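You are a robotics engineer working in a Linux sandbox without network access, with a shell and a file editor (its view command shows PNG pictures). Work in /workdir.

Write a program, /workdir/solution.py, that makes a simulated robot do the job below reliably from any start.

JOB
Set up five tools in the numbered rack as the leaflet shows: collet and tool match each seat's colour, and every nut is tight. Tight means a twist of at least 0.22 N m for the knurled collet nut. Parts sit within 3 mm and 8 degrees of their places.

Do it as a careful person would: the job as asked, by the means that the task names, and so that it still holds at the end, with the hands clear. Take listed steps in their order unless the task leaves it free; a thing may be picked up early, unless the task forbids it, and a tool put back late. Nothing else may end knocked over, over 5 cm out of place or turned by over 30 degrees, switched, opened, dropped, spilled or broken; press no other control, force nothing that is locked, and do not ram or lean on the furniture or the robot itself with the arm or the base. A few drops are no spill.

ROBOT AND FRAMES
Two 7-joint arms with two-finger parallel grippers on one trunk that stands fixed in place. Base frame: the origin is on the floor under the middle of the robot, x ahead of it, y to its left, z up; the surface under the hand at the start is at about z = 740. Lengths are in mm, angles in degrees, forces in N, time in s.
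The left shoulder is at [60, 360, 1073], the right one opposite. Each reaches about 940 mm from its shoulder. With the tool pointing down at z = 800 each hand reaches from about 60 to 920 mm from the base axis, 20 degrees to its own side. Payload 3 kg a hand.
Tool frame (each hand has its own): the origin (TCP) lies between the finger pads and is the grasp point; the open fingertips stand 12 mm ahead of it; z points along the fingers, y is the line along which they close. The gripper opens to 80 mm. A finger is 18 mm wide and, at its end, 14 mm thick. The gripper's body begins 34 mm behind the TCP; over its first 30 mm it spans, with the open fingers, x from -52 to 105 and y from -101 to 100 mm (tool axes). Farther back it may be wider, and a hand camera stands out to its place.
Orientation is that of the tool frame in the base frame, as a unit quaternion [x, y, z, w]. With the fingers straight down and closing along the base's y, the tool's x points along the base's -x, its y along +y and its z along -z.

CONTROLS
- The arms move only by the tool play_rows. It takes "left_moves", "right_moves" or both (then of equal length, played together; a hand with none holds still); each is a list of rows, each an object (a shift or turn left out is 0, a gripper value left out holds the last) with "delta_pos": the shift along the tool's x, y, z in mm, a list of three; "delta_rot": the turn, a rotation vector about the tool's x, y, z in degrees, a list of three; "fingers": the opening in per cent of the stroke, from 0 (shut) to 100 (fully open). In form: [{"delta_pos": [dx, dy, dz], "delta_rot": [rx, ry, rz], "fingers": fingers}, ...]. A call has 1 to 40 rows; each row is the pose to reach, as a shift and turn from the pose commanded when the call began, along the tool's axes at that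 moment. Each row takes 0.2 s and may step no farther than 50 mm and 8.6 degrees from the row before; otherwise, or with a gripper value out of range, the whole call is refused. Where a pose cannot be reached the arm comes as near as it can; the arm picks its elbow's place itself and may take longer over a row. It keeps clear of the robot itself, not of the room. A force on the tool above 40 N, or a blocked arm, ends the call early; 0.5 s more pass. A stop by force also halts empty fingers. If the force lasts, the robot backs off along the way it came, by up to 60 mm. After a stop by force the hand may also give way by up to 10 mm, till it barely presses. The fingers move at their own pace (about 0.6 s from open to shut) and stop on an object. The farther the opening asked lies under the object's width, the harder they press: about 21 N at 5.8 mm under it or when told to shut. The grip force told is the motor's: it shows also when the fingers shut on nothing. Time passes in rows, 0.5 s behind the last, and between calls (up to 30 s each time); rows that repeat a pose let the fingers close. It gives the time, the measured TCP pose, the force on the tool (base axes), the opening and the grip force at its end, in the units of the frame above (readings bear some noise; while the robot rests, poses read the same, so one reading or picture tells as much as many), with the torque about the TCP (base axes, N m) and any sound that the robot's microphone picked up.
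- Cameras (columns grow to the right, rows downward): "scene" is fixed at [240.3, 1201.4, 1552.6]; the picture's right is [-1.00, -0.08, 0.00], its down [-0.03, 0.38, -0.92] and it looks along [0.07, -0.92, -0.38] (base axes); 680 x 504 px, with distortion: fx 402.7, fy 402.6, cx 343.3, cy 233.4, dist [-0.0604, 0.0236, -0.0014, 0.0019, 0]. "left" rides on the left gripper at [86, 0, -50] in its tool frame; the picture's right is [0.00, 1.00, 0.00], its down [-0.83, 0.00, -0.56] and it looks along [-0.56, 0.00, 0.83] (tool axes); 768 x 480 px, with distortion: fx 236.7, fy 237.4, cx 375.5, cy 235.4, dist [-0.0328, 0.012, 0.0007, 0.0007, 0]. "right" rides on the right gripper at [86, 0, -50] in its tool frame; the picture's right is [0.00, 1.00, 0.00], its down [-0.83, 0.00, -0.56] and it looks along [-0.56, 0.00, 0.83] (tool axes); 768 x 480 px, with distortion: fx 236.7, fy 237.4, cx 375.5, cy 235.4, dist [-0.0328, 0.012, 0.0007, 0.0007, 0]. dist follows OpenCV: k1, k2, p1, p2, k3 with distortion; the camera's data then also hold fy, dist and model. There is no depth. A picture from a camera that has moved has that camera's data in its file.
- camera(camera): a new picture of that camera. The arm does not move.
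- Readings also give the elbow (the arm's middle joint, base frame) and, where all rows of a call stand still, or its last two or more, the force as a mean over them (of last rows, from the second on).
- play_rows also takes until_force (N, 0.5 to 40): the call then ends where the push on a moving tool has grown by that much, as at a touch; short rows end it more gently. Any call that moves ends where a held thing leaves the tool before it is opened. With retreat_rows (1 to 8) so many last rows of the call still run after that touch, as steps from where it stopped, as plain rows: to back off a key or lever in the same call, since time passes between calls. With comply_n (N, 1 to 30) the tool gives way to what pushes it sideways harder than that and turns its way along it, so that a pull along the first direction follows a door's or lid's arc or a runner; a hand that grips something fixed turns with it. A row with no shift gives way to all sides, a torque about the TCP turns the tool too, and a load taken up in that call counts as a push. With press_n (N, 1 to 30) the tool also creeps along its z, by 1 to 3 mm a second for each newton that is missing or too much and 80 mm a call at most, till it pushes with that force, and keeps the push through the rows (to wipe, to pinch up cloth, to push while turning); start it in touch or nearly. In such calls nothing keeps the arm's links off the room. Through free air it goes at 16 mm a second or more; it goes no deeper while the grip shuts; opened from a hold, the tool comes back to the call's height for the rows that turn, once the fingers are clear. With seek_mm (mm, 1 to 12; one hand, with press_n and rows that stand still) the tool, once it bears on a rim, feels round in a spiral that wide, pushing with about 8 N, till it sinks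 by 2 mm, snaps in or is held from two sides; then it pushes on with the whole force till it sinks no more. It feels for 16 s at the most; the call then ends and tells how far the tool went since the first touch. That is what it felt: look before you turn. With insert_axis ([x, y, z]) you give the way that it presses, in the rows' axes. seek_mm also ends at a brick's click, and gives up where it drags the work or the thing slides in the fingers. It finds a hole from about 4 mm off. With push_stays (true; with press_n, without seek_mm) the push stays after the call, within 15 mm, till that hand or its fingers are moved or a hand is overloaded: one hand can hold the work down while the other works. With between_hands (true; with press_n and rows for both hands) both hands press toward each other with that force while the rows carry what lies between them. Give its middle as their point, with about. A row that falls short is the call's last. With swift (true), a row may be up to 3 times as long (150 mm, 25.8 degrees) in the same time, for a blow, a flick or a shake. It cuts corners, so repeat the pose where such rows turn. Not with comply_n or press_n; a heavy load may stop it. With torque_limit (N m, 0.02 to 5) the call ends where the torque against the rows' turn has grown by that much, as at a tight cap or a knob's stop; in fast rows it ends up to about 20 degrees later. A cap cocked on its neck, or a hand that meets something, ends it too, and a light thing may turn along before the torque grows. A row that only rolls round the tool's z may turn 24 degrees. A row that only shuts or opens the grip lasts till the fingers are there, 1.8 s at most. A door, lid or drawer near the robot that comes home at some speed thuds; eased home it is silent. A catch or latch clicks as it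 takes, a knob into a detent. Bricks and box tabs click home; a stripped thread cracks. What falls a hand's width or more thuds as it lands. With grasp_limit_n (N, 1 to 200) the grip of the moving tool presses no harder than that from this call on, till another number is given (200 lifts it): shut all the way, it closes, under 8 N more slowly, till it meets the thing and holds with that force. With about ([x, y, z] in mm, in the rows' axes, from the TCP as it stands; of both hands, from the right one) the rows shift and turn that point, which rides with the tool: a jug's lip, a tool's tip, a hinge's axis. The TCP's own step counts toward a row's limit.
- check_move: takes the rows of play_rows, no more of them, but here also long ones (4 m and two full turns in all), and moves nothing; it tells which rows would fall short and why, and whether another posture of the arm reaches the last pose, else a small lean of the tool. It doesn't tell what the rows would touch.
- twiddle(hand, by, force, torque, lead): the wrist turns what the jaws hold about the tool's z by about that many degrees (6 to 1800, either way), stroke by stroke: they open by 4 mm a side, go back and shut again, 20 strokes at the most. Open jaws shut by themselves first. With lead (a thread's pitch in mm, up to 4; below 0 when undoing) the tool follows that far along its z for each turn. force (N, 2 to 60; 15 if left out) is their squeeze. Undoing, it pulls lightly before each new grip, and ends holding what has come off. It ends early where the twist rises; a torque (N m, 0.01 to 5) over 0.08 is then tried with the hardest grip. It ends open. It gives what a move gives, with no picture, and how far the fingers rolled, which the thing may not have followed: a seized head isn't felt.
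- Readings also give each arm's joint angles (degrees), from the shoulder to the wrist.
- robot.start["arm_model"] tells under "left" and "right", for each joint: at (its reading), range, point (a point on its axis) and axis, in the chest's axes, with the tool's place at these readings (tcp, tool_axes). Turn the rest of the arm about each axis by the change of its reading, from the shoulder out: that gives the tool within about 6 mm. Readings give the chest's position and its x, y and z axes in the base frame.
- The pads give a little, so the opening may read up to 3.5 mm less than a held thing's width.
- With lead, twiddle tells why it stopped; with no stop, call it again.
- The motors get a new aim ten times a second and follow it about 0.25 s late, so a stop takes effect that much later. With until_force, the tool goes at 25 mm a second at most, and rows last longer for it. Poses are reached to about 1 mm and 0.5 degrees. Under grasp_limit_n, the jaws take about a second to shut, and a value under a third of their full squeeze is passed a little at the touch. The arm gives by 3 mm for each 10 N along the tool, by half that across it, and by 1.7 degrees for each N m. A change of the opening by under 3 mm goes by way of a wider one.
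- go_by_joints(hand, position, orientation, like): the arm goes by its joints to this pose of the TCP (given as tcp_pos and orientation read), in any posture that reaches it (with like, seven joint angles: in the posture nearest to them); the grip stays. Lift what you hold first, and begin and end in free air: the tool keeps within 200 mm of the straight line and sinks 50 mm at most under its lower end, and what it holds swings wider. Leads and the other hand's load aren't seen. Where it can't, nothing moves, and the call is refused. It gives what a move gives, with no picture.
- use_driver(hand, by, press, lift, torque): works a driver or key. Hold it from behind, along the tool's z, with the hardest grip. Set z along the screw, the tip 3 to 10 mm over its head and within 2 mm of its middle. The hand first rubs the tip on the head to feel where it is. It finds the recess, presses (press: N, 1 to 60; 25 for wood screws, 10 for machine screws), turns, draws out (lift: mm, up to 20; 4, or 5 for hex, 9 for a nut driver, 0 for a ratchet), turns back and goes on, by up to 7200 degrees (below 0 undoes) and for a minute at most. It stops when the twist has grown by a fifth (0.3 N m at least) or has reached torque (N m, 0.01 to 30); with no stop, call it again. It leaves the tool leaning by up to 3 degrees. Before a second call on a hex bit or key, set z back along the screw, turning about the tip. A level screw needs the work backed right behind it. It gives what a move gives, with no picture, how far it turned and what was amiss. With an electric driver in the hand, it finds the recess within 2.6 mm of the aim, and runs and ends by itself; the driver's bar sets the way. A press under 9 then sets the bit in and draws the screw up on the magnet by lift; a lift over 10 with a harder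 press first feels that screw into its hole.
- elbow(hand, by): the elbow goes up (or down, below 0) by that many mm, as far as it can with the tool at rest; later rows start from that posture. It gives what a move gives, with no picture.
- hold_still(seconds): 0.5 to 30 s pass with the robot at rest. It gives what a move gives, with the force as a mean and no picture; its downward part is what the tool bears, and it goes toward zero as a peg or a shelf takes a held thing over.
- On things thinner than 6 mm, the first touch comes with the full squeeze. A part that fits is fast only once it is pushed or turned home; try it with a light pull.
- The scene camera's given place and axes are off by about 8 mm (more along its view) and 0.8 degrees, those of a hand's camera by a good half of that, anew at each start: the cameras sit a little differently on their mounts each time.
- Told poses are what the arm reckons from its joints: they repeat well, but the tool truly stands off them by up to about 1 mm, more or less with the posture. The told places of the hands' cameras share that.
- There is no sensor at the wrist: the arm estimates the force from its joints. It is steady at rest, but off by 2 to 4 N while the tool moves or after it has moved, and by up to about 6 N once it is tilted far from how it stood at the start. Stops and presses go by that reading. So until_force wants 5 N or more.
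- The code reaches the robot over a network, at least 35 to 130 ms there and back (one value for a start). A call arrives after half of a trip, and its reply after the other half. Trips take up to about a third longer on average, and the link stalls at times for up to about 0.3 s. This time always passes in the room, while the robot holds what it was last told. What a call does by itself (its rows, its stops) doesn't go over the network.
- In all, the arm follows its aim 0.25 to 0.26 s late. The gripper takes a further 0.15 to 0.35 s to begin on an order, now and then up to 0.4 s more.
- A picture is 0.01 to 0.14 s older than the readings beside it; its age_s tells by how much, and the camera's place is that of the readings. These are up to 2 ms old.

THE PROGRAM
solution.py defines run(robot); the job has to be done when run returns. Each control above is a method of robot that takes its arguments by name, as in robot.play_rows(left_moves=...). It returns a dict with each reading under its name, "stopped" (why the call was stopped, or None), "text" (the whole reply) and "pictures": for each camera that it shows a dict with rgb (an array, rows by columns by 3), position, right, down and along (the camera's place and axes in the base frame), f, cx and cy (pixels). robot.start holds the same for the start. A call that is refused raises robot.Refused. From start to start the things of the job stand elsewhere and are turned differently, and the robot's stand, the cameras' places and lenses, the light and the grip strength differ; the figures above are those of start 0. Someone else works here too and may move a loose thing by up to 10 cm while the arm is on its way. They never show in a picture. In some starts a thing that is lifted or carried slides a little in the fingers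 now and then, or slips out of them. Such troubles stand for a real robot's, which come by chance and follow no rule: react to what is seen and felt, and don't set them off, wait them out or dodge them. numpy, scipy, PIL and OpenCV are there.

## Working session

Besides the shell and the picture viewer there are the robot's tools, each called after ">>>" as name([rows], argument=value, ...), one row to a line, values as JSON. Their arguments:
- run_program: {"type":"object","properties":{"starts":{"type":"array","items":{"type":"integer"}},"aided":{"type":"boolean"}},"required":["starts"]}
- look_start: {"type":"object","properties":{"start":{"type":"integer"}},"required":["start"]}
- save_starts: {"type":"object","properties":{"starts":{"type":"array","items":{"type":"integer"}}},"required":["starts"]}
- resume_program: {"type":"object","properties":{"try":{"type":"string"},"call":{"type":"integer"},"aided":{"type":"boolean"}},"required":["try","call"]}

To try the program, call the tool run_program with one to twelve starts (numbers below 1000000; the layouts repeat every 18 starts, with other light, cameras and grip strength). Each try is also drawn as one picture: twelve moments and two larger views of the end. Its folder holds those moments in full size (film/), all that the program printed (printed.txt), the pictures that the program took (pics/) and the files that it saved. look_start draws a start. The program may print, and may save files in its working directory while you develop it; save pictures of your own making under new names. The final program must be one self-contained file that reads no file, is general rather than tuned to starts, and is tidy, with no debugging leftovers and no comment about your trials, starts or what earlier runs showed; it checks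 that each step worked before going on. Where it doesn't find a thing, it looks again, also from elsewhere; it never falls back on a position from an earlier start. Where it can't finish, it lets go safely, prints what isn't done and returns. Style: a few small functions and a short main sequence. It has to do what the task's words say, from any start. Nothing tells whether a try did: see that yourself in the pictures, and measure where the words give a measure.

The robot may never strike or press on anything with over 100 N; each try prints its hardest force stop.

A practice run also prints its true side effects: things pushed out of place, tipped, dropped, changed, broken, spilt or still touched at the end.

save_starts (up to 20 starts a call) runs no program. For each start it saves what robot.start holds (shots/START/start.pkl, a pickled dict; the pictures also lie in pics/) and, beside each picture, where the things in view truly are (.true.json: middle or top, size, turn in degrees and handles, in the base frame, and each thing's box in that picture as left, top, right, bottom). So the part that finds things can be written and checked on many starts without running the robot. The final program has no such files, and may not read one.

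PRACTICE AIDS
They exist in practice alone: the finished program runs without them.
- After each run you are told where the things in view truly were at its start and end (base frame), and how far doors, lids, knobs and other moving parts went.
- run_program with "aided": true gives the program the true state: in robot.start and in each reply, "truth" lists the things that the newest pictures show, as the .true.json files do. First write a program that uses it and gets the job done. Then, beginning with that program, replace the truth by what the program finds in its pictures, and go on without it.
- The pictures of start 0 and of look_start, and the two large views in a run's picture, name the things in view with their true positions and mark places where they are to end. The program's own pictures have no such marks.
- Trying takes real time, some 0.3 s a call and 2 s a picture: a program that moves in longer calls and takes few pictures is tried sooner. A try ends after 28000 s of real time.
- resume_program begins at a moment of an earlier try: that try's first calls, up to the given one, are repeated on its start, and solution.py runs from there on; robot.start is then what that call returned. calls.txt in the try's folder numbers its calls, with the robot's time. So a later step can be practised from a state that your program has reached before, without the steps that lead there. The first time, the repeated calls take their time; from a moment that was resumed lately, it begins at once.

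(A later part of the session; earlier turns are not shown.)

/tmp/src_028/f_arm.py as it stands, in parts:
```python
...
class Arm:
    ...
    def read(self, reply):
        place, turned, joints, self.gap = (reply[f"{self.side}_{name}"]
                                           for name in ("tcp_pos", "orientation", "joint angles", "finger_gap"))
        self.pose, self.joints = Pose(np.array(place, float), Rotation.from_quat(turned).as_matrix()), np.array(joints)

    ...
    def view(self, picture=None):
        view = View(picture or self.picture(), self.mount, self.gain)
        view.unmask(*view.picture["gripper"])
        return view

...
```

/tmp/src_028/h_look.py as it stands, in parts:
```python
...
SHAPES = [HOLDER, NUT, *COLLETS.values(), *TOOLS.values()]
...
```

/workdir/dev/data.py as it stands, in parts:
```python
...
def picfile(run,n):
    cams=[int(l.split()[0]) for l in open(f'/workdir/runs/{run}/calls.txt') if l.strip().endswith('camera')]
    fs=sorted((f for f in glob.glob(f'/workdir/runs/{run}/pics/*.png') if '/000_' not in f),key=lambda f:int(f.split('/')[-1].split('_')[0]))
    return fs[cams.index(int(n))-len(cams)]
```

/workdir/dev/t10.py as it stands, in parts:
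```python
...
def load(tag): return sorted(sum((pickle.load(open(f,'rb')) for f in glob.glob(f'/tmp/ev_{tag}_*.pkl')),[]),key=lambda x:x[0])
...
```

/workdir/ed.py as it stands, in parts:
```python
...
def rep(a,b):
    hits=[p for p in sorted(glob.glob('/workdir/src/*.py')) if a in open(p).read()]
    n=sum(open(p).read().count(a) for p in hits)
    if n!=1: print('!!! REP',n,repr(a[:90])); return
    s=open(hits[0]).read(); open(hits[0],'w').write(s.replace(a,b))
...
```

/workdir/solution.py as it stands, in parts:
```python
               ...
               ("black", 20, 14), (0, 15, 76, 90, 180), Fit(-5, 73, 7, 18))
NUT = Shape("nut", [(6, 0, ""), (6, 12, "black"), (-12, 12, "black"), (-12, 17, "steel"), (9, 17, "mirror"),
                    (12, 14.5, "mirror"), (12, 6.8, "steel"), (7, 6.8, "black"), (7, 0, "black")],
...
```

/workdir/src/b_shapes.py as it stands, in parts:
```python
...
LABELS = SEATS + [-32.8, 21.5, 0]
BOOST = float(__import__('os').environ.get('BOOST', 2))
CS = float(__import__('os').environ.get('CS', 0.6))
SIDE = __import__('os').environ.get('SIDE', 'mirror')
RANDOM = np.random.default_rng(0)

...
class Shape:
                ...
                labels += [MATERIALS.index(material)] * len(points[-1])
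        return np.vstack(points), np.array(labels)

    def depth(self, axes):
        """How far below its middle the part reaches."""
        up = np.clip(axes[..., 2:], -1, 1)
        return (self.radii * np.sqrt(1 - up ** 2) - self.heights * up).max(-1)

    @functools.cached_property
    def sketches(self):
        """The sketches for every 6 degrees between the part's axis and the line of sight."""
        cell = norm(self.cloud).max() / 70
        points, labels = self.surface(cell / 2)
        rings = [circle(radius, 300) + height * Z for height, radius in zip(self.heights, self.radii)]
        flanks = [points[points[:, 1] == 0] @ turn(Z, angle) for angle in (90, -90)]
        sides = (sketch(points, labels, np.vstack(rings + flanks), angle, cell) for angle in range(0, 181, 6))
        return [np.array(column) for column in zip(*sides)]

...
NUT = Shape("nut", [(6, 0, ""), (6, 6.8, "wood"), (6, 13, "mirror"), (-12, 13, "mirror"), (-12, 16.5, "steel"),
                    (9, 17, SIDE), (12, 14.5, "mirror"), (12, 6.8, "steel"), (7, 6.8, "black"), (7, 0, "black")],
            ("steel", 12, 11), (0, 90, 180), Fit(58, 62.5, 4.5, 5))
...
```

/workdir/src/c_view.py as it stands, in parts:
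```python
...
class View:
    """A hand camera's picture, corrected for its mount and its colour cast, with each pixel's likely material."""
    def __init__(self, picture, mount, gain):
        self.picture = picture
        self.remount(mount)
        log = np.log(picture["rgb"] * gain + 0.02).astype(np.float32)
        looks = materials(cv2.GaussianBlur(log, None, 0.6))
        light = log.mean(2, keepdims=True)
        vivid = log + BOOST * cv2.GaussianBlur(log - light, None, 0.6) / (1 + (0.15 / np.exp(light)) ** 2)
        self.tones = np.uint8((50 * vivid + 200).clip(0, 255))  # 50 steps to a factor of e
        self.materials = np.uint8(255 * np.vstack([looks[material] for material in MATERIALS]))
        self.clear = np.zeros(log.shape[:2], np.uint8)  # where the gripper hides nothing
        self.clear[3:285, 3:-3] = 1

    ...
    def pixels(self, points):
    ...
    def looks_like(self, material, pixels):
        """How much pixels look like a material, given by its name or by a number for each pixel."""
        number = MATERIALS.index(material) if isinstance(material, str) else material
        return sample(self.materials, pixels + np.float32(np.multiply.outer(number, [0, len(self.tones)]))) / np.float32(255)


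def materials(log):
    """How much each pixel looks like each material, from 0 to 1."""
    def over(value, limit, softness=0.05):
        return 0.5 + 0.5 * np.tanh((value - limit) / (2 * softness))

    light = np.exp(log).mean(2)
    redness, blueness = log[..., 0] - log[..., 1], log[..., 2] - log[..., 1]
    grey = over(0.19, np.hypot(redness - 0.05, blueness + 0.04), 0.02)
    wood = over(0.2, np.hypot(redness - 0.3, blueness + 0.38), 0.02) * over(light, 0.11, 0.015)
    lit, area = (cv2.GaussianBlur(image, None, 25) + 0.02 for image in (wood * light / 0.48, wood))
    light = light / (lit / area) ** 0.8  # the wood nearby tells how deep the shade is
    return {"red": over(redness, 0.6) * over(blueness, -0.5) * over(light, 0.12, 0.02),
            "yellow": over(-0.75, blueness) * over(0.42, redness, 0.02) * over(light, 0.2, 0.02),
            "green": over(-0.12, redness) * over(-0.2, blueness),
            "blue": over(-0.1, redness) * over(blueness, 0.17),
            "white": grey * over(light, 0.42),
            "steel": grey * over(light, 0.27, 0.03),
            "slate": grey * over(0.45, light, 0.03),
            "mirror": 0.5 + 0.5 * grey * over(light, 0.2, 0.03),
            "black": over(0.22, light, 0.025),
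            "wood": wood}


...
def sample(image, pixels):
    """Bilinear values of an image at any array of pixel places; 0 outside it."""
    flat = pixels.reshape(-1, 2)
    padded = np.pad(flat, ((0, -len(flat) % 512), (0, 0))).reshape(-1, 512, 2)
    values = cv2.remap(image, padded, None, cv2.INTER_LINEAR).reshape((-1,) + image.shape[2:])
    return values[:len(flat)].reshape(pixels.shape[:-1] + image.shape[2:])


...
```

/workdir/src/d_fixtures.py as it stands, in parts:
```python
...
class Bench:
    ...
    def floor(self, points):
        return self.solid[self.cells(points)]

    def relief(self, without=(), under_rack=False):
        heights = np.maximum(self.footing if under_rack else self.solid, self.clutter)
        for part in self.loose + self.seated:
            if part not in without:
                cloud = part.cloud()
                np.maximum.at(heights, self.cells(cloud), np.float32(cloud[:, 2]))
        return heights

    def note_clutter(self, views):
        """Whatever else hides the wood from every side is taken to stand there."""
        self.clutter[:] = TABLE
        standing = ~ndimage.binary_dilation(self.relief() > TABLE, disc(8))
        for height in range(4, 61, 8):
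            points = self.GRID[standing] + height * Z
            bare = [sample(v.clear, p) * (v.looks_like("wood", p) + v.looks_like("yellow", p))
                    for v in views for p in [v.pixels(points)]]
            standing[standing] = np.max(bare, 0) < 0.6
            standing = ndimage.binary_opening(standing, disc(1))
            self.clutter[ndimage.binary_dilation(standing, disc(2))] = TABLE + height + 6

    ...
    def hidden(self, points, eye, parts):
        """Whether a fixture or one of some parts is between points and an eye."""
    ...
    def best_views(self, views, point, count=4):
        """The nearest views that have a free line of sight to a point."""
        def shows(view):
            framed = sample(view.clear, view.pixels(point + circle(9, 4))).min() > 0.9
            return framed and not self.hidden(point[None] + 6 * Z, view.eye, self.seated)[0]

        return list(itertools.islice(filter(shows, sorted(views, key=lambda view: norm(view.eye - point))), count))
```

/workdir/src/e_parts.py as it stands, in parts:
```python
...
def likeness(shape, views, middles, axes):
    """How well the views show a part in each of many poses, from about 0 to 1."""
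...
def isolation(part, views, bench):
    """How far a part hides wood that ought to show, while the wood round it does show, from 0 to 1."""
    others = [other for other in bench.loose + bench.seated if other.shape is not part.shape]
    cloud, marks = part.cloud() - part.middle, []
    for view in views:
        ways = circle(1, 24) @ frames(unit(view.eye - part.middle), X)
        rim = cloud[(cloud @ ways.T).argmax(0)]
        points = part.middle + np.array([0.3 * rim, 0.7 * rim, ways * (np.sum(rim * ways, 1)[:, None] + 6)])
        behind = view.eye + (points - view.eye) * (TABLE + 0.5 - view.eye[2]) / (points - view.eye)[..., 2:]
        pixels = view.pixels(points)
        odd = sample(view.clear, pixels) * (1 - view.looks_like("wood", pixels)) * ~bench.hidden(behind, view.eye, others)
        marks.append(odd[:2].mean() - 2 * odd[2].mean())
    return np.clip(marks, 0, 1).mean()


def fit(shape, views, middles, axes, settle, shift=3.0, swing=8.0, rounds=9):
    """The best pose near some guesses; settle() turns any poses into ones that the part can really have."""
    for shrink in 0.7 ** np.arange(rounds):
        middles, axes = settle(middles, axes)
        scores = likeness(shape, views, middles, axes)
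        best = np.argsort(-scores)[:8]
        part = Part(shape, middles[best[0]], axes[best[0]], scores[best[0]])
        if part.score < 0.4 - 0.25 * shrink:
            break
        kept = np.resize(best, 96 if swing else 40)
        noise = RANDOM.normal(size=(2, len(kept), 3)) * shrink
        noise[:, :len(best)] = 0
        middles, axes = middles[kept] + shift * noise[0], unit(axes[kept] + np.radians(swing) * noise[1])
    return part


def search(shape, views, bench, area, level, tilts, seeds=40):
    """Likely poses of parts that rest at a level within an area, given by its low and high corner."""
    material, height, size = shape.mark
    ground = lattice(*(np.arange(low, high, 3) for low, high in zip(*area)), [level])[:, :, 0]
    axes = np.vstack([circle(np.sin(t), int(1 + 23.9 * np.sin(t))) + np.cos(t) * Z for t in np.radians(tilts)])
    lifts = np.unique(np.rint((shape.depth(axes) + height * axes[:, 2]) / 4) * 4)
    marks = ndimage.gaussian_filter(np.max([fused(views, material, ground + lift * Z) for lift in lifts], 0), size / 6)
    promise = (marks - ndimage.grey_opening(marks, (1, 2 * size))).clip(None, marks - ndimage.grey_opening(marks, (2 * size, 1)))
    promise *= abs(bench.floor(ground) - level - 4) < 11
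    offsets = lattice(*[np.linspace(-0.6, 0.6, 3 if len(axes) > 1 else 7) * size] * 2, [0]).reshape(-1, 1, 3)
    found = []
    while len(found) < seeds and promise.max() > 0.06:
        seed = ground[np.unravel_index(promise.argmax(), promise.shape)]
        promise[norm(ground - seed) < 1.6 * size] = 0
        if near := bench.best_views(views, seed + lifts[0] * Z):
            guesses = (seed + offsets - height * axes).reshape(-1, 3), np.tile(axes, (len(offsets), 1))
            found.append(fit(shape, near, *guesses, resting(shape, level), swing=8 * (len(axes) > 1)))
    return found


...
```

```bash
cd /workdir && cat build.sh drops.sh ed.py ep.py sm.sh seg.sh; ls dev runs; cat dev/lib.py
```

```text
#!/bin/bash
# build.sh final | build.sh dev [try call nsteps [experiment.py]]
cd /workdir
if [ "$1" = final ]; then cat src/*.py | grep -v '# DEV' > solution.py
else { cat src/*.py dev/wrap.py; if [ -n "$2" ]; then echo "RESUME = ('$2', $3, $4)"; [ -n "$5" ] && cat $5; else echo "RESUME = None"; fi; } > solution.py; fi
python -c "exec(open('solution.py').read())" && wc -l solution.py
#!/bin/bash
# drops.sh P_HOLDER P_SMALL : dev build with deliberate drops
cd /workdir; ./build.sh dev $3 $4 $5 $6; { echo "P_HOLDER, P_SMALL = $1, $2"; cat dev/drops.py; } >> solution.py; python -c "exec(open('solution.py').read())"
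import glob
def rep(a,b):
    hits=[p for p in sorted(glob.glob('/workdir/src/*.py')) if a in open(p).read()]
    n=sum(open(p).read().count(a) for p in hits)
    if n!=1: print('!!! REP',n,repr(a[:90])); return
    s=open(hits[0]).read(); open(hits[0],'w').write(s.replace(a,b))
def fn(name,new):
    """replace a top-level function or method by name"""
    import re
    hits=[(p,m) for p in sorted(glob.glob('/workdir/src/*.py')) for m in re.finditer(r'^( *)def '+name+r'\(.*\n(?:\1 .*\n|\n+(?=\1 ))*',open(p).read(),re.M)]
    if len(hits)!=1: print('!!! FN',name,len(hits)); return
    p,m=hits[0]; s=open(p).read(); rest=s[m.end():]
    open(p,'w').write(s[:m.start()]+(new.strip('\n')+'\n'+rest if new else rest.lstrip('\n')))
#!/usr/bin/env python
# one line per step that had trouble
import sys,re,itertools
for d in sys.argv[1:]:
    t=open(d+'/log.txt').read(); print('##',d,*re.findall(r'end t.*|All five.*',t))
    segs=re.split(r'\n== ',t)[1:]
    for key,g in itertools.groupby(segs,lambda s:' '.join(s.split()[:2])):
        g=list(g); s='\n'.join(g); ev=[]
        for m in re.finditer(r'seat: (.*)|(leant)|(Not done)|(Error)',s):
            e=m[1] or m[0].upper()
            for k,v in {'slipped':'slip','no hand':'nohand','where it was':'gone','get hold':'miss','met something':'met','go in':'notin','in its place':'absent','too high':'high','tight':'loose','be put there':'cantput','picked up':'nopick','reach':'reach','stopped in':'STOP','not on its':'nonut','not in its seat':'noholder','keys':'keys','look':'nolook'}.items():
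                if k in e: e=v; break
            ev.append(e)
        if ev: print(f'{key[4:]} {g[0].split()[3]}:',' '.join(k+(f'*{n}' if (n:=len(list(x)))>1 else '') for k,x in itertools.groupby(ev)))
#!/bin/bash
# summary of failures per run
for d in "$@"; do echo "## $d"; awk '/^== /{c=$2" "$5} /seat: |leant|Not done|All five|Error|^end t/{sub(/^(\[[0-9]*\] )*/,""); sub(/Still to.*/,""); sub(/; the commanded.*/,""); print c": "$0}' $d/log.txt | cut -c1-150; done
#!/bin/bash
# seg.sh run fromcall tocall
./lg.sh runs/$1/log.txt | awk -v a=$2 -v b=$3 'BEGIN{p=(a==0)} /^== /{p=($5>=a && $5<b)} p && NF' | sed -E 's/ tilt 0$//' | cut -c1-${4:-150}
dev:
ba.py
base0.py
cal
cal_test.py
data.py
drops.py
ds.py
e1.py
e10.py
e11.py
e12.py
e2.py
e3.py
e4.py
e5.py
e6.py
e7.py
e8.py
e9.py
fix0_left.npy
fix0_right.npy
items.pkl
kin0.py
lib.py
scatter.py
t1.py
t10.py
t11.py
t12.py
t13.py
t14.py
t2.py
t3.py
t4.py
t5.py
t6.py
t7.py
t8.py
t9.py
t_cal.py
t_det.py
t_fp.py
t_hold.py
t_mem.py
t_ov.py
t_ov2.py
t_plan.py
t_rel.py
vis0.py
wrap.py
x1.py

runs:
002_start0
003_start0
004_start0
005_start0
006_start0
007_start0
008_start0
009_start0
010_start0
011_start0
012_start0
013_start0
014_start0
015_start0
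016_start0
016_start1
016_start2
016_start3
016_start5
016_start8
017_start10
017_start11
017_start12
017_start13
017_start14
017_start15
017_start16
017_start17
017_start4
017_start6
017_start7
017_start9
018_start1
019_start18
019_start21
019_start29
020_start18
020_start21
020_start26
021_start21
022_start26
023_start26
024_start26
025_start36
025_start42
025_start46
025_start48
025_start49
025_start52
026_start54
026_start55
026_start60
026_start64
026_start67
026_start70
027_start56
027_start57
027_start58
027_start59
027_start61
027_start62
027_start63
027_start65
028_start26
028_start46
028_start54
028_start57
028_start59
028_start67
029_start57
030_start72
030_start73
030_start74
030_start75
030_start76
030_start77
import glob,sys,time
sys.path.insert(0,'/workdir/dev')
from data import *
for _f in sorted(glob.glob('/workdir/src/*.py')): exec(compile(open(_f).read(),_f,'exec'))
np.set_printoptions(suppress=True,precision=2,linewidth=200)
def cal(s): return pickle.load(open(f'/workdir/dev/cal/{s}.pkl','rb'))
def sviews(s):
    S=old_survey(s); c=cal(s); return [View(p,*c[side][:2]) for side in S for p in S[side]]
def tpart(t):
    n=t['name'].split(); sh=HOLDER if 'holder' in n else NUT if 'nut' in n else COLLETS[n[0]] if 'collet' in n else TOOLS[n[0]]
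    return Part(sh,np.array(t['centre']),turn(Z,t['yaw'])@turn(Y,t['tilt'])@Z)
def overlay(v,p,size=240,mm=None,dots=True):
    mm=mm or norm(p.shape.cloud).max()*1.6; c=v.pixels(p.middle); r=np.abs(v.pixels(p.middle+mm*v.axes.T[:2])-c).max(); k=size/2/r
    im=cv2.warpAffine(np.float32(v.picture["rgb"])/255,np.array([[k,0,size/2-k*c[0]],[0,k,size/2-k*c[1]]]),(size,size),flags=cv2.INTER_CUBIC); im=np.uint8(np.clip(im,0,1)**.8*255)
    s=v.eye-p.middle; e=p.shape.sketches[2][int(round(np.degrees(np.arccos(np.clip(unit(s)@p.axis,-1,1)))/6))]
    if dots:
      for u in (v.pixels(p.middle+e@frames(p.axis,s))-c)*k+size/2: cv2.circle(im,(int(round(u[0])),int(round(u[1]))),1,(0,255,255),-1)
    cv2.putText(im,f'{likeness(p.shape,[v],p.middle[None],p.axis[None])[0]:.2f}',(2,14),0,.5,(255,0,255),1); return im
import re
class Up(pickle.Unpickler):
    def persistent_load(s,i): return None if i=='R' else globals()[i[1:]] if i[0]=='C' else next(x for x in SHAPES if x.name==i[1:])
def state(run,n=None):
    fs=sorted(glob.glob(f'/workdir/runs/{run}/state*.pkl'),key=lambda f:int(f.split('state')[-1][:-4])); return Up(open(fs[0] if n is None else f'/workdir/runs/{run}/state{n}.pkl','rb')).load()
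def armat(run,n,gap):
    f=picfile(run,n); pic=load(f); arm=state(run)[1]['right' in f]; s0=load(f'/workdir/runs/{run}/pics/000_{arm.side}.png')
    C=np.array([pic[a] for a in('right','down','along')]).T; C0=np.array([s0[a] for a in('right','down','along')]).T; T=arm.chain.tool
    R=C@C0.T@T.axes; arm.pose=Pose(pic['position']-R@((s0['position']-T.place)@T.axes),R); arm.gap=gap; pic["gripper"]=[arm.pose.at(p) for p in (np.array([[20,0,-30]]),*fingers(gap))]; arm.picture=lambda:pic; return arm
def holds(run,kind):
    f=f'/workdir/runs/{run}/'; txt=open(f+'log.txt' if glob.glob(f+'log.txt') else f+'printed.txt').read()
    for m in re.finditer(r'hold (\w+ ?\w*?) \d.*gap ([\d.]+) .*tilt (\d+)',txt):
        if kind in m[1]: yield re.findall(r'(?<!! )\[(\d+)\] ',txt[:m.start()])[-1],next(s for s in SHAPES if s.name==m[1]),float(m[2]),int(m[3])
def LEAN(h): return np.degrees(np.arctan2(h.axis[0], -h.axis[2]))
def TRUE(*a): return ''
def rviews(run,upto=None,first=0):
    _,arms,bench,_=state(run); upto=upto or min(int(f.split('state')[-1][:-4]) for f in glob.glob(f'/workdir/runs/{run}/state*.pkl'))
    cams=[n for l in open(f'/workdir/runs/{run}/calls.txt') if l.strip().endswith('camera') and first<=(n:=int(l.split()[0]))<=upto]
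    return [View(load(f),a.mount,a.gain) for n in cams for f in [picfile(run,n)] for a in [arms['right' in f]]],arms,bench
```

```bash
cd /workdir && for f in dev/ds.py dev/t9.py dev/t12.py dev/t13.py dev/t14.py dev/t_det.py dev/scatter.py; do echo "=== $f"; cat $f; done; ls src; 
```

```text
=== dev/ds.py
exec(open('/workdir/dev/lib.py').read())
import builtins, ast
P_=builtins.print; print=lambda *a,**k:0
NUTS={72:[(373,138,180),(322,243,90),(393,243,180),(351,300,0),(393,333,0)],73:[(89,183,90),(354,129,180),(275,324,0)],
 74:[(377,132,0),(416,130,90),(130,307,180),(365,306,0),(368,346,0)],75:[(223,216,0),(342,158,180),(303,294,90),(355,314,0)],
 76:[(259,101,0),(282,87,90),(327,88,0),(309,181,90),(328,218,90)],77:[(315,127,90),(305,173,0),(347,178,0),(447,146,180),(267,306,180)]}
def states(run): return sorted(int(f.split('state')[-1][:-4]) for f in glob.glob(f'/workdir/runs/{run}/state*.pkl'))
def shape_of(name):
    n=name.split(); return HOLDER if 'holder' in n else NUT if 'nut' in n else None if n[0] not in SHANKS else COLLETS[n[0]] if 'collet' in n else TOOLS[n[0]]
def items():
    """run, state, first call, last call, shape name, [(x, y, tilt)]"""
    out=[]
    for s in NUTS:
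        run=f'030_start{s}'; ns=states(run); ry=state(run)[2].rack.top[1]
        T={t[0]:t for l in open(f'/workdir/runs/{run}/truth.txt') for n,ts in [ast.literal_eval(l)] if n>ns[1] for t in ts}
        for a,b in zip(ns[1:],ns[2:]):
            out.append((run,ns[0],a+1,b,'nut',[(860-1.2*r,ry+250-1.2*c,t) for c,r,t in NUTS[s]]))
            for t in T.values():
                sh=shape_of(t[0])
                if sh not in(None,HOLDER,NUT) and t[2]>20: out.append((run,ns[0],a+1,b,sh.name,[(*t[1][:2],t[2])]))
    for d in sorted(glob.glob('/workdir/runs/027_*')):
        run=d.split('/')[-1]; txt=open(d+'/log.txt').read(); done={}
        for m in re.finditer(r'   TRUTH (.*)',txt):
            pre=txt[:m.start()]; h=re.findall(r'== fit_(\w+) (\w+) call (\d+)',pre)[-1]; name=h[0] if h[0] in('nut','holder') else h[1]+' '+h[0]
            seg=pre[max(pre.rfind('TRUTH'),pre.rfind('== fit'),pre.rfind('take '),pre.rfind('inspect ')):]; cs=[int(c) for c in re.findall(r'(?<!! )\[(\d+)\] ',seg)]
            if len(cs)<4: continue
            cs=cs[-14:] if len(cs)>=14 else cs[-4:]
            tr=[(*t[0][:2],t[1]) for t in ast.literal_eval(m[1])]; key=(name,str(tr),len(cs))
            if name=='nut': tr+=[(*p.middle[:2],0) for p in state(run)[2].loose if p.shape is NUT]
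            if key not in done: out.append((run,int(h[2]),cs[0],cs[-1],name,tr)); done[key]=1
    for a,b in((688,715),(718,745),(788,815),(872,899)): out.append(('028_start67',678,a,b,'nut',[(777,91,90)]))
    for a,b in((422,428),(430,457),(460,488)): out.append(('028_start57',417,a,b,'white tool',[(561,-162,90)]))
    for a,b in((498,504),(545,573),(683,710)): out.append(('028_start57',538,a,b,'white tool',[(553,-163,90)]))
    for a,b in((800,828),(842,870)): out.append(('028_start54',790,a,b,'nut',[(498,-16,0)]))
    return out
if __name__=='__main__':
    it=items(); pickle.dump(it,open('/workdir/dev/items.pkl','wb')); import collections
    P_(len(it),collections.Counter((i[0][:3],i[4].split()[-1],i[3]-i[2]>12) for i in it))
=== dev/t9.py
__name__='x'; exec(open('/workdir/dev/ds.py').read())
tag,k,K=sys.argv[1],int(sys.argv[2]),int(sys.argv[3]); it=pickle.load(open('/workdir/dev/items.pkl','rb')); out=[]; last=None
runs=sorted({i[0] for i in it})[k::K]
for idx,(run,n,a,b,name,tr) in enumerate(it):
    if run not in runs or (run[:3]=='027' and name=='nut' and (b-a<12 or idx%2)) or (len(sys.argv)>4 and name not in ('nut','white tool')): continue
    if (run,a)!=last: vs=rviews(run,b,a)[0]; last=(run,a)
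    B=state(run,n)[2]; B.mirages=[]; sh=next(s for s in SHAPES if s.name==name)
    if run[:3]=='030': B.loose=[p for p in B.loose if p.shape is HOLDER]
    area=B.area() if len(vs)>4 else around(np.mean([v.eye for v in vs],0),170)
    area=np.maximum(area[0],B.area()[0]),np.minimum(area[1],B.area()[1])
    found=[p for level in (TABLE,B.stand.top[2],RACK_TOP) for t in ([sh.rests] if sh is HOLDER else [[t] for t in sh.rests]) for p in search(sh,vs,B,area,level,t) if p.score>0.3]
    rows=[]
    for p in found:
        v4=B.best_views(vs,p.middle,8); s4=likeness(sh,v4[:4],p.middle[None],p.axis[None])[0] if v4 else 0
        each=[likeness(sh,[v],p.middle[None],p.axis[None])[0] for v in v4]
        d=[norm(p.middle[:2]-t[:2]) for t in tr]; j=int(np.argmin(d)) if d else -1; hit=j if d and d[j]<(14 if sh is NUT else 7) else -1
        rows.append(dict(m=p.middle,a=p.axis,s=p.score,s4=s4,each=each,iso=isolation(p,v4[:4],B) if v4 else 0,hit=hit,near=min(d or [99]),out=bool(B.rules_out(replace(p,score=1))),rel=p.middle-B.rack.top))
    out.append((idx,rows))
pickle.dump(out,open(f'/tmp/ev_{tag}_{k}.pkl','wb'))
=== dev/t12.py
from t10 import *
def aslant(r): 
    t=np.degrees(np.arccos(np.clip(r['a'][2],-1,1))); return min(abs(t-x) for x in (0,85,90,180))
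def m_s(r): return r['s']
def m_2(r): e=sorted(r['each'][:4]+[.3,.3])[::-1]; return e[1]
def m_avg(r): e=r['each'][:4]; return (sum(e)+.3*max(0,3-len(e)))/max(len(e),3)
def m_av2(r): e=r['each'][:5]; return (sum(e)+.25)/(len(e)+1)+.1
for tag in sys.argv[1:]:
  T,M,miss=split(tag); M=[r for r in M if not(r['kind']=='nut' and r['a'][2]>.98 and r['s']>.6 and r['iso']>.3)]; T=[r for r in T if r['tilt']>=20]
  print(tag,'views of true',np.bincount([len(r['each']) for r in T]))
  for name,f in (('s',m_s),('2nd',m_2),('avg',m_avg),('av2',m_av2),('av2+iso',lambda r:m_av2(r)+.2*r['iso']),('av2+iso-asl',lambda r:m_av2(r)+.2*r['iso']-.08*(aslant(r)>8))):
    o=f'{name:12}'
    for kind in sorted({r['kind'] for r in T}-{'holder'}):
        t=np.array([f(r) for r in T if r['kind']==kind]); m=np.array([f(r) for r in M if r['kind']==kind]); n=len({r['idx'] for r in M if r['kind']==kind})
        o+=f' | {kind[:7]} T{q(t,[10,50])} M{q(m,[100,98])} ahead {np.mean([(m>x).sum()/n for x in t]):.2f}'
    print(o.replace('0.','.'))
=== dev/t13.py
from t10 import *
def aslant(r): 
    t=np.degrees(np.arccos(np.clip(r['a'][2],-1,1))); return min(abs(t-x) for x in (0,85,90,180))
def f(r): e=r['each'][:5]; return (sum(e)+.25)/(len(e)+1)+.1+.2*r['iso']-.04*(aslant(r)>8)
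T,M,miss=split(sys.argv[1]); M=[r for r in M if not(r['kind']=='nut' and r['a'][2]>.98 and r['s']>.6 and r['iso']>.3)]
for r in sorted(T,key=lambda r:r['kind']):
    if r['tilt']<20: continue
    m=np.array([f(x) for x in M if x['kind']==r['kind']]); n=len({x['idx'] for x in M if x['kind']==r['kind']})
    if (m>f(r)).sum(): print(r['kind'],r['idx'],r['tilt'],r['rel'].round(),r['a'].round(1),np.array(r['each']),f"iso {r['iso']:.2f} f {f(r):.2f} ahead {(m>f(r)).sum()/n:.1f}")
=== dev/t14.py
# accuracy of refit at inspections
__name__='x'; exec(open('/workdir/dev/ds.py').read())
E={}
for run in ['026_start55','026_start60','026_start64','026_start70','028_start26','028_start46','028_start59','027_start58','027_start63','027_start65']:
    txt=open(f'/workdir/runs/{run}/log.txt').read(); _,arms,B,_=state(run)
    for m in re.finditer(r'\[(\d+)\] \[(\d+)\] inspect ([a-z ]+) \[(.*?)\] \[(.*?)\] ([\d.]+) moved \[(.*?)\] \| err \[(.*?)\] tilt (\d+)',txt):
        mid,ax,mv,err=(np.array(m[i].split(),float) for i in(4,5,7,8))
        if norm(err)>5: continue
        sh=next(s for s in SHAPES if s.name==m[3]); vs=[View(load(f),a.mount,a.gain) for n in m.group(1,2) for f in [picfile(run,n)] for a in [arms['right' in f]]]
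        p=refit(Part(sh,mid-mv*[1,1,0],unit(ax)),vs); kind=(m[3] if 'white' in m[3] else m[3].split()[-1])+(' lying' if int(m[9])>20 else '')
        E.setdefault(kind,[]).append((*(p.middle-mid+err)[:2],p.score))
for k,v in sorted(E.items()): v=np.array(v); P_(f'{k:20}{len(v):3} mean',v[:,:2].mean(0),'sd',v[:,:2].std(0),'max',norm(v[:,:2]).max().round(1),'score',np.percentile(v[:,2],[0,10,50]))
=== dev/t_det.py
exec(open('/workdir/dev/lib.py').read())
import builtins
P_=builtins.print; print=lambda *a,**k:0
for s in map(int,sys.argv[1:]):
    V=sviews(s); T=[tpart(t) for t in truth(s)]; t0=time.time(); B=Bench(); B.rack=cal(s)['left'][2]; B.note_fixtures(V); t1=time.time()
    note_parts(B,V,SHAPES,B.area(),False)
    o=f'{s}: missed '+str([(p.shape.name,p.middle[:2]) for p in T if not any(f.shape is p.shape and norm(p.middle-f.middle)<8 for f in B.loose)])
    o+=' extra '+str([(p.shape.name,p.middle[:2].round(),round(p.score,2)) for p in B.loose if not any(f.shape is p.shape and norm(p.middle-f.middle)<8 for f in T)])
    o+=' min '+' '.join(f'{k} {min([p.score for p in B.loose if k in p.shape.name] or [0]):.2f}' for k in('holder','collet','tool','nut'))
    P_(o.replace('array','').replace('np.float64',''),len(B.loose),bool(B.block),bool(B.leaflet),f'{t1-t0:.0f}s {time.time()-t1:.0f}s',flush=True)
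=== dev/scatter.py

# ---- practice only: scatter parts, then take pictures of them
def real_run(robot):
    bench = Bench()
    arms = left, right = Arm(robot, "left", bench), Arm(robot, "right", bench)
    left.other, right.other = right, left
    colours = survey(arms, bench); seats = bench.rack.at(SEATS)
    rng = np.random.default_rng(int(abs(left.mount[0]) * 1e6))
    CHECKPOINT(HOLDER, arms, bench, seats[4], 'white')
    other = str(rng.choice(['red', 'yellow', 'green', 'blue']))
    parts = [p for p in bench.loose if p.shape in (NUT, TOOLS['white'], TOOLS['yellow'], COLLETS['white'], COLLETS[other])]
    for p in sorted(parts, key=lambda p: p.middle[1]):
        try:
            goal = place_of(p.shape, seats[4]).above(10)
            plan = best_plan(arms, [p], grips(p.shape), [goal]); arm = plan.arm
            if plan.cost == np.inf: continue
            take(plan); u = rng.random()
            at = (bench.rack.at(np.array([rng.choice([-27, 27]), rng.uniform(-170, 100), 0])) if u < 0.2 else bench.stand.at(np.array([rng.uniform(-90, 90), 25, 0])) if u < 0.35
                  else bench.rack.at(np.array([rng.choice([-1, 1]) * rng.uniform(65, 150), rng.uniform(-220, 100), -72])))
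            arm.go(Pose(at + 45 * Z, down(-70 * arm.sign, 50)))
            pose = Pose(at + 30 * Z, arm.aim.axes)
            lift = max(0, intrusion(joined(pose), 60, surroundings(bench, [goal])[1])[0])
            arm.feel(pose + lift * Z, 5, 10)
            arm.held = None; arm.set_gap(60); withdraw(arm)
            bench.clutter[norm(Bench.GRID[..., :2] - at[:2]) < 30] = at[2] + 30
        except Failed as f: print('seat:', f); arm.held = None; arm.set_gap(80)
    CHECKPOINT(NUT, arms, bench, seats[4], 'white')
    for k in range(2):
        shift = RANDOM.uniform([-50, -60, -60], [20, 60, 0])
        for arm in arms[::1 - 2 * k]: sweep(arm, shift)
        CHECKPOINT(NUT, arms, bench, seats[4], 'white')
a_head.py
b_shapes.py
c_view.py
d_fixtures.py
e_parts.py
f_arm.py
g_plan.py
h_look.py
i_job.py
```

```bash
cd /workdir && python - <<'E'
s=open('dev/t14.py').read()
s=s.replace("""        sh=next(s for s in SHAPES if s.name==m[3]); vs=[View(load(f),a.mount,a.gain) for n in m.group(1,2) for f in [picfile(run,n)] for a in [arms['right' in f]]]
""","""        sh=next(s for s in SHAPES if s.name==m[3])
        try: vs=[View(load(f),a.mount,a.gain) for n in m.group(1,2) for f in [picfile(run,n)] for a in [arms['right' in f]]]
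        except Exception: continue
""")
open('dev/t14.py','w').write(s)
E
cd dev; (for v in "0 0.6" "2 0.6"; do set -- $v; echo "BOOST $1 CS $2"; BOOST=$1 CS=$2 python t14.py; done > /tmp/a1.txt 2>&1 &) ; for v in "2 0.3" "2 0.45"; do set -- $v; echo "BOOST $1 CS $2"; BOOST=$1 CS=$2 python t14.py; done; sleep 5; cat /tmp/a1.txt; cat wrap.py drops.py t10.py
```

```text
BOOST 2 CS 0.3
collet               37 mean [-0.36  0.11] sd [0.58 0.67] max 2.0 score [0.73 0.76 0.87]
collet lying         11 mean [-0.24  0.18] sd [0.51 0.4 ] max 1.0 score [0.78 0.83 0.86]
holder                3 mean [0.16 0.09] sd [0.71 1.29] max 1.7 score [0.52 0.53 0.58]
holder lying         77 mean [-0.17 -0.03] sd [1.   0.93] max 3.7 score [0.65 0.68 0.73]
nut                  26 mean [-0.4   0.27] sd [0.51 0.53] max 1.7 score [0.58 0.71 0.73]
tool                 33 mean [-0.18  0.3 ] sd [0.43 0.5 ] max 1.2 score [0.54 0.66 0.73]
tool lying            4 mean [ 0.13 -0.51] sd [1.47 1.38] max 2.3 score [0.8  0.81 0.84]
white collet         10 mean [-0.17  0.28] sd [0.7  0.49] max 1.8 score [0.75 0.79 0.86]
white tool            8 mean [-0.27  0.09] sd [0.52 0.67] max 1.5 score [0.47 0.51 0.6 ]
white tool lying      1 mean [-0.67 -1.65] sd [0. 0.] max 1.8 score [0.64 0.64 0.64]
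BOOST 2 CS 0.45
collet               37 mean [-0.36  0.11] sd [0.57 0.67] max 2.0 score [0.72 0.76 0.87]
collet lying         11 mean [-0.25  0.17] sd [0.52 0.42] max 1.0 score [0.77 0.82 0.85]
holder                3 mean [ 0.06 -0.28] sd [0.73 1.21] max 2.1 score [0.5  0.51 0.57]
holder lying         77 mean [-0.18 -0.04] sd [1.   0.92] max 3.7 score [0.63 0.66 0.72]
nut                  26 mean [-0.39  0.27] sd [0.51 0.53] max 1.7 score [0.57 0.7  0.72]
tool                 33 mean [-0.19  0.3 ] sd [0.43 0.5 ] max 1.2 score [0.52 0.64 0.7 ]
tool lying            4 mean [ 0.13 -0.52] sd [1.47 1.39] max 2.4 score [0.78 0.79 0.83]
white collet         10 mean [-0.17  0.28] sd [0.7  0.49] max 1.8 score [0.74 0.78 0.85]
white tool            8 mean [-0.26  0.1 ] sd [0.52 0.67] max 1.5 score [0.45 0.5  0.58]
white tool lying      1 mean [-0.7  -1.76] sd [0. 0.] max 1.9 score [0.62 0.62 0.62]
BOOST 0 CS 0.6
collet               37 mean [-0.37  0.1 ] sd [0.57 0.67] max 2.0 score [0.67 0.71 0.82]
collet lying         11 mean [-0.27  0.11] sd [0.53 0.44] max 1.3 score [0.71 0.77 0.79]
holder                3 mean [-0.06  0.1 ] sd [0.76 1.43] max 1.9 score [0.47 0.48 0.54]
holder lying         77 mean [-0.22 -0.1 ] sd [0.97 0.89] max 3.8 score [0.6  0.63 0.69]
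nut                  26 mean [-0.37  0.27] sd [0.51 0.53] max 1.7 score [0.54 0.67 0.69]
tool                 33 mean [-0.18  0.31] sd [0.43 0.51] max 1.2 score [0.44 0.57 0.63]
tool lying            4 mean [ 0.15 -0.52] sd [1.48 1.39] max 2.4 score [0.73 0.73 0.77]
white collet         10 mean [-0.16  0.28] sd [0.7  0.49] max 1.8 score [0.73 0.76 0.83]
white tool            8 mean [-0.26  0.1 ] sd [0.52 0.66] max 1.5 score [0.42 0.47 0.55]
white tool lying      1 mean [-0.75 -1.66] sd [0. 0.] max 1.8 score [0.59 0.59 0.59]
BOOST 2 CS 0.6
collet               37 mean [-0.36  0.11] sd [0.57 0.67] max 2.0 score [0.72 0.76 0.86]
collet lying         11 mean [-0.25  0.17] sd [0.56 0.42] max 1.2 score [0.75 0.8  0.84]
holder                3 mean [-0.04 -0.07] sd [0.76 1.26] max 2.0 score [0.48 0.5  0.55]
holder lying         77 mean [-0.16 -0.05] sd [0.98 0.93] max 3.7 score [0.61 0.65 0.7 ]
nut                  26 mean [-0.37  0.28] sd [0.51 0.53] max 1.7 score [0.56 0.69 0.7 ]
tool                 33 mean [-0.19  0.3 ] sd [0.43 0.5 ] max 1.2 score [0.5  0.62 0.69]
tool lying            4 mean [ 0.13 -0.52] sd [1.47 1.39] max 2.3 score [0.76 0.77 0.82]
white collet         10 mean [-0.17  0.28] sd [0.7  0.49] max 1.8 score [0.74 0.77 0.84]
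white tool            8 mean [-0.26  0.1 ] sd [0.52 0.67] max 1.5 score [0.43 0.48 0.56]
white tool lying      1 mean [-0.68 -1.81] sd [0. 0.] max 1.9 score [0.6 0.6 0.6]


import pickle, time, traceback, glob
import builtins
def print(*a, **k):
    with open('log.txt', 'a') as f: builtins.print(*a, **k, file=f)
np.set_printoptions(suppress=True, precision=2, linewidth=220)
def LEAN(h): return np.degrees(np.arctan2(h.axis[0], -h.axis[2]))
def TRUE(arm, part):
    words = part.shape.name.split()
    c = [t for t in arm.robot.truth or [] if words[0] in t['name'] and (len(words) == 1 or ('collet' in t['name']) == (words[1] == 'collet'))]
    if not c: return ''
    t = min(c, key=lambda t: norm(np.array(t['centre']) - part.middle)); e = part.middle - t['centre']
    return f"| err {e.round(1)} tilt {t.get('tilt')}" if norm(e) < 60 else '| far'
SEEN = {}
class Proxy:
    def __init__(s, robot, n=0): s.r, s.n, s.start, s.Refused, s.truth, s.t = robot, n, robot.start, robot.Refused, None, 0
    def __getattr__(s, name):
        def call(**kw):
            s.n += 1; r = getattr(s.r, name)(**kw); s.t = r.get('t', s.t)
            if name == 'camera': s.truth = r.get('truth'); SEEN.update({t['name'] + (str(np.round(np.array(t['centre']) / 9)) if t['name'].split()[-1] in ('nut', 'holder') else ''): t for t in s.truth or []}); print(f'[{s.n}]', end=' '); open('truth.txt', 'a').write(repr((s.n, [(t['name'], t['centre'], t.get('tilt'), t.get('yaw')) for t in s.truth or []])) + '\n')
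            else: s.last = r
            x = {k: str(v)[:90] for k, v in r.items() if k not in ('t', 'text', 'pictures', 'truth', 'chest position', 'chest axes', 'taken', 'head pan, tilt', 'stops so far', 'hardest press of base, trunk or arm so far') and not k.startswith(('left_', 'right_', 'stopped in')) and 'joints allow' not in k and v is not None}
            if (x and not ('torque_limit' in kw)) or name == 'go_by_joints': print(f'  !! [{s.n}] {name}', x)
            return r
        return call
class Pk(pickle.Pickler):
    def persistent_id(s, o):
        if isinstance(o, Shape): return 'S' + o.name
        if isinstance(o, Proxy): return 'R'
        if isinstance(o, type) and globals().get(o.__name__) is o: return 'C' + o.__name__
def KIND(shape): return 'fit_' + shape.name.split()[-1]
T_MAX = 3600
def CHECKPOINT(shape, arms, bench, seat, colour):
    SEEN.clear(); r = arms[0].robot; print(f'\n== {KIND(shape)} {colour} call {r.n} t {r.t:.0f} real {time.time() - T0:.0f}')
    with open(f'state{r.n}.pkl', 'wb') as f: Pk(f).dump((KIND(shape), arms, bench, colour))
    if r.t > T_MAX: raise SystemError('time cap')
real_run = run
def run(robot):
    global T0, survey, persist
    T0 = time.time(); r = Proxy(robot)
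    try:
        if 'arm_model' in robot.start and not RESUME: return real_run(r)
        class Up(pickle.Unpickler):
            def persistent_load(s, i): return r if i == 'R' else globals()[i[1:]] if i[0] == 'C' else next(x for x in SHAPES if x.name == i[1:])
        r.n = RESUME[1]; name, arms, bench, colour = Up(open(f'/workdir/runs/{RESUME[0]}/state{r.n}.pkl', 'rb')).load()
        [a.__dict__.setdefault('wariness', 0) for a in arms]
        todo = [(s[c], seat, c) for s in (dict.fromkeys(SHANKS, HOLDER), COLLETS, TOOLS, dict.fromkeys(SHANKS, NUT)) for seat, c in reversed(list(zip(bench.rack.at(SEATS), SHANKS)))]
        k = [(KIND(s), c) for s, _, c in todo].index((name, colour))
        if 'EXPERIMENT' in globals(): return EXPERIMENT(arms, bench, todo[k:])
        for s, seat, c in todo[k:k + RESUME[2]]: persist(arms, bench, s, seat, c)
    except Exception: print(traceback.format_exc()[-1500:])
    finally: print(f'end t {r.t:.0f} real {time.time() - T0:.0f} cpu {time.process_time():.0f}')

# ---- practice only: open the fingers on the way, to exercise the recovery
_rng = None; _dropped = {}; _plan = {}
_play, _take, _persist = Arm.play, take, persist
def take(plan):
    global _rng
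    _rng = _rng or np.random.default_rng(int(abs(plan.arm.mount[0]) * 1e6))
    sh = plan.part.shape; key = (sh.name, plan.arm.bench.lacks(sh))
    p = P_HOLDER if sh is HOLDER else 0.1 if key in _dropped else P_SMALL
    _plan.clear()
    if _rng.random() < p: _plan.update(key=key, rows=int(_rng.integers(4, 26)))
    return _take(plan)
def play(self, rows, aim, **limits):
    if self.held and _plan and 'delta_pos' in rows[0]:
        if limits and self.pose.place[2] > 860: _plan.clear()
        elif len(rows) <= _plan['rows']: _plan['rows'] -= len(rows)
        else:
            k = _plan['rows']; _dropped[_plan['key']] = 1; _plan.clear()
            rows = (rows + [rows[-1]] * 3)[:k + 3][:40]; rows = [dict(r, fingers=min((self.gap + 6) / 0.8, 100)) if i >= k else r for i, r in enumerate(rows)]
            self.read(self.robot.play_rows(**{f"{self.side}_moves": rows})); self.aim = self.pose
            print('DROP', self.held.shape.name, self.pose.place); self.lose()
    return _play(self, rows, aim, **limits)
Arm.play = play
_dead = set()
def persist(arms, bench, shape, seat, colour):
    if colour in _dead: return
    try: _persist(arms, bench, shape, seat, colour)
    except Failed as f: print('Not done (skipped):', f); _dead.add(colour); bench.last_seen = None
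_note = note_parts
def note_parts(bench, views, shapes, area, fallen):
    _note(bench, views, shapes, area, fallen)
    if fallen:
        w = shapes[0].name.split()
        print('   TRUTH', [(np.round(t['centre']).astype(int).tolist(), t.get('tilt'), t.get('yaw')) for t in SEEN.values() if w[0] in t['name'] and (len(w) == 1 or ('collet' in t['name']) == (w[1] == 'collet')) and t['centre'][2] not in (807, 870)])
    SEEN.clear()
import pickle,sys,glob,numpy as np
np.set_printoptions(suppress=True,precision=2,linewidth=200)
it=pickle.load(open('/workdir/dev/items.pkl','rb'))
def load(tag): return sorted(sum((pickle.load(open(f,'rb')) for f in glob.glob(f'/tmp/ev_{tag}_*.pkl')),[]),key=lambda x:x[0])
def split(tag):
    T,M,miss=[],[],[]
    for idx,rows in load(tag):
        run,n,a,b,name,tr=it[idx]; kind=name if name in('nut','holder','white tool','white collet') else name.split()[1]
        for r in rows: r.update(kind=kind,idx=idx,full=b-a>12,run=run)
        for j,t in enumerate(tr):
            h=[r for r in rows if r['hit']==j and not r['out']]
            if h: T.append(dict(max(h,key=lambda r:r['s']),tilt=t[2]))
            elif b-a>12 and (run[:3]!='027' or t[2]) or t[2] and name!='nut': miss.append((idx,run[:3]+run[-2:],name,int(t[0]),int(t[1]),t[2]))
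        M+=[r for r in rows if r['near']>40 and not r['out'] and run[:3]!='030']
    return T,M,miss
def q(x,ps): return np.percentile(x,ps) if len(x) else ''
if __name__=='__main__':
  for tag in sys.argv[1:]:
    T,M,miss=split(tag); print(tag,'missed',miss)
    for kind in ('nut','white tool','tool','white collet','collet','holder'):
        for lab,sel in (('up',lambda r:r['tilt']<20),('lie',lambda r:20<=r['tilt']<160),('inv',lambda r:r['tilt']>=160)):
            t=[r for r in T if r['kind']==kind and sel(r)]
            if t: print(f'{kind:12} {lab:4}{len(t):4}','s',q([r['s'] for r in t],[0,10,50]),'iso',q([r['iso'] for r in t],[10,25,50]))
        m=[r for r in M if r['kind']==kind]; print(f'{kind:12} MIR {len(m):4}','s',q([r['s'] for r in m],[100,98,90]),'iso',q([r['iso'] for r in m],[100,98,90]))
```

```bash
cd /workdir && cat > /tmp/e1.py <<'E'
from ed import *
rep("""BOOST = float(__import__('os').environ.get('BOOST', 2))
CS = float(__import__('os').environ.get('CS', 0.6))
SIDE = __import__('os').environ.get('SIDE', 'mirror')
""","")
rep("(9, 17, SIDE)",'(9, 17, "mirror")')
rep("log + BOOST * cv2","log + 2 * cv2")
rep("/ CS)","/ 0.4)")
rep("""    @functools.cached_property
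""",'''    def oddness(self, axes):
        """How unusual it is for the part to rest with its axis so, from 0 to 1."""
        tilts = np.degrees(np.arccos(np.clip(axes[..., 2:], -1, 1)))
        return (abs(tilts - (0, *self.rests)).min(-1) / 15 - 0.2).clip(0, 1)

    @functools.cached_property
''')
rep("""        scores = likeness(shape, views, middles, axes)
        best = np.argsort""","""        scores = likeness(shape, views, middles, axes) - 0.03 * shape.oddness(axes)
        best = np.argsort""")
rep("""        odd = sample(view.clear, pixels) * (1 - view.looks_like("wood", pixels)) * ~bench.hidden(behind, view.eye, others)
        marks.append(odd[:2].mean() - 2 * odd[2].mean())
    return np.clip(marks, 0, 1).mean()
""",'''        odd = (sample(view.clear, pixels) - view.bare(pixels)) * ~bench.hidden(behind, view.eye, others)
        marks.append(odd[:2].mean() - 2 * odd[2].mean())
    return np.clip(marks or [0], 0, 1).mean()


def judged(part, views, bench):
    """A sighting, scored by how many views agree on it and by how well it stands out from the wood."""
    views = bench.best_views(views, part.middle, 5)
    votes = [likeness(part.shape, [view], part.middle[None], part.axis[None])[0] for view in views]
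    plainness = np.tanh(isolation(part, views, bench) / 0.2)
    return replace(part, score=np.mean([0.25, *votes]) + 0.15 * plainness - 0.03 * part.shape.oddness(part.axis))
''')
rep("""

def materials(log):""",'''
    def bare(self, pixels):
        """How plainly pixels show the bench's wood or the tape on it."""
        return sample(self.clear, pixels) * np.minimum(self.looks_like("wood", pixels) + self.looks_like("yellow", pixels), 1)


def materials(log):''')
rep("""            bare = [sample(v.clear, p) * (v.looks_like("wood", p) + v.looks_like("yellow", p))
                    for v in views for p in [v.pixels(points)]]
            standing[standing] = np.max(bare, 0) < 0.6
""","""            standing[standing] = np.max([view.bare(view.pixels(points)) for view in views], 0) < 0.6
""")
rep("    promise *= abs(bench.floor(ground) - level - 4) < 11\n","    promise *= bench.bears(ground)\n")
rep("""    def relief(self, without""",'''    def bears(self, points):
        """Whether there is a level face right under points."""
        before, here, beyond = (self.floor(points + shift * X) for shift in (-4, 0, 4))
        return (abs(here - points[..., 2] - 4) < 11) & ((here == before) | (here == beyond))

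    def relief(self, without''')
E
PYTHONPATH=. python /tmp/e1.py; cat dev/data.py; ls /tmp/ev_*
```

```text
import glob,json,cv2,pickle,numpy as np
def load(png):
    j=json.load(open(png[:-4]+'.json')); j['rgb']=cv2.imread(png)[...,::-1].copy(); return j
def old_survey(s):
    d=glob.glob(f'/workdir/runs/01[67]_start{s}')[0]
    return {side:[load(p) for p in sorted(glob.glob(f'{d}/pics/*_{side}.png'))] for side in('left','right')}
def truth(s):
    th={}
    for c in ['scene','right','left']:
        for t in json.load(open(f'/workdir/shots/{s%18}/pics/000_{c}.true.json'))['things']: th[(t['name'],tuple(t['centre']))]=t
    return list(th.values())
def save(n,im):
    if im.dtype!=np.uint8: im=np.clip(im*255.,0,255).astype(np.uint8)
    cv2.imwrite('/workdir/v/'+n+'.png',im[...,::-1] if im.ndim==3 else im)
def grid(ims,cols):
    ims=list(ims)+[np.zeros_like(ims[0])]*(-len(ims)%cols)
    return np.vstack([np.hstack(ims[i:i+cols]) for i in range(0,len(ims),cols)])
def picfile(run,n):
    cams=[int(l.split()[0]) for l in open(f'/workdir/runs/{run}/calls.txt') if l.strip().endswith('camera')]
    fs=sorted((f for f in glob.glob(f'/workdir/runs/{run}/pics/*.png') if '/000_' not in f),key=lambda f:int(f.split('/')[-1].split('_')[0]))
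    return fs[cams.index(int(n))-len(cams)]
/tmp/ev_b0_0.pkl
/tmp/ev_b2_0.pkl
/tmp/ev_c3_0.pkl
/tmp/ev_c6_0.pkl
```

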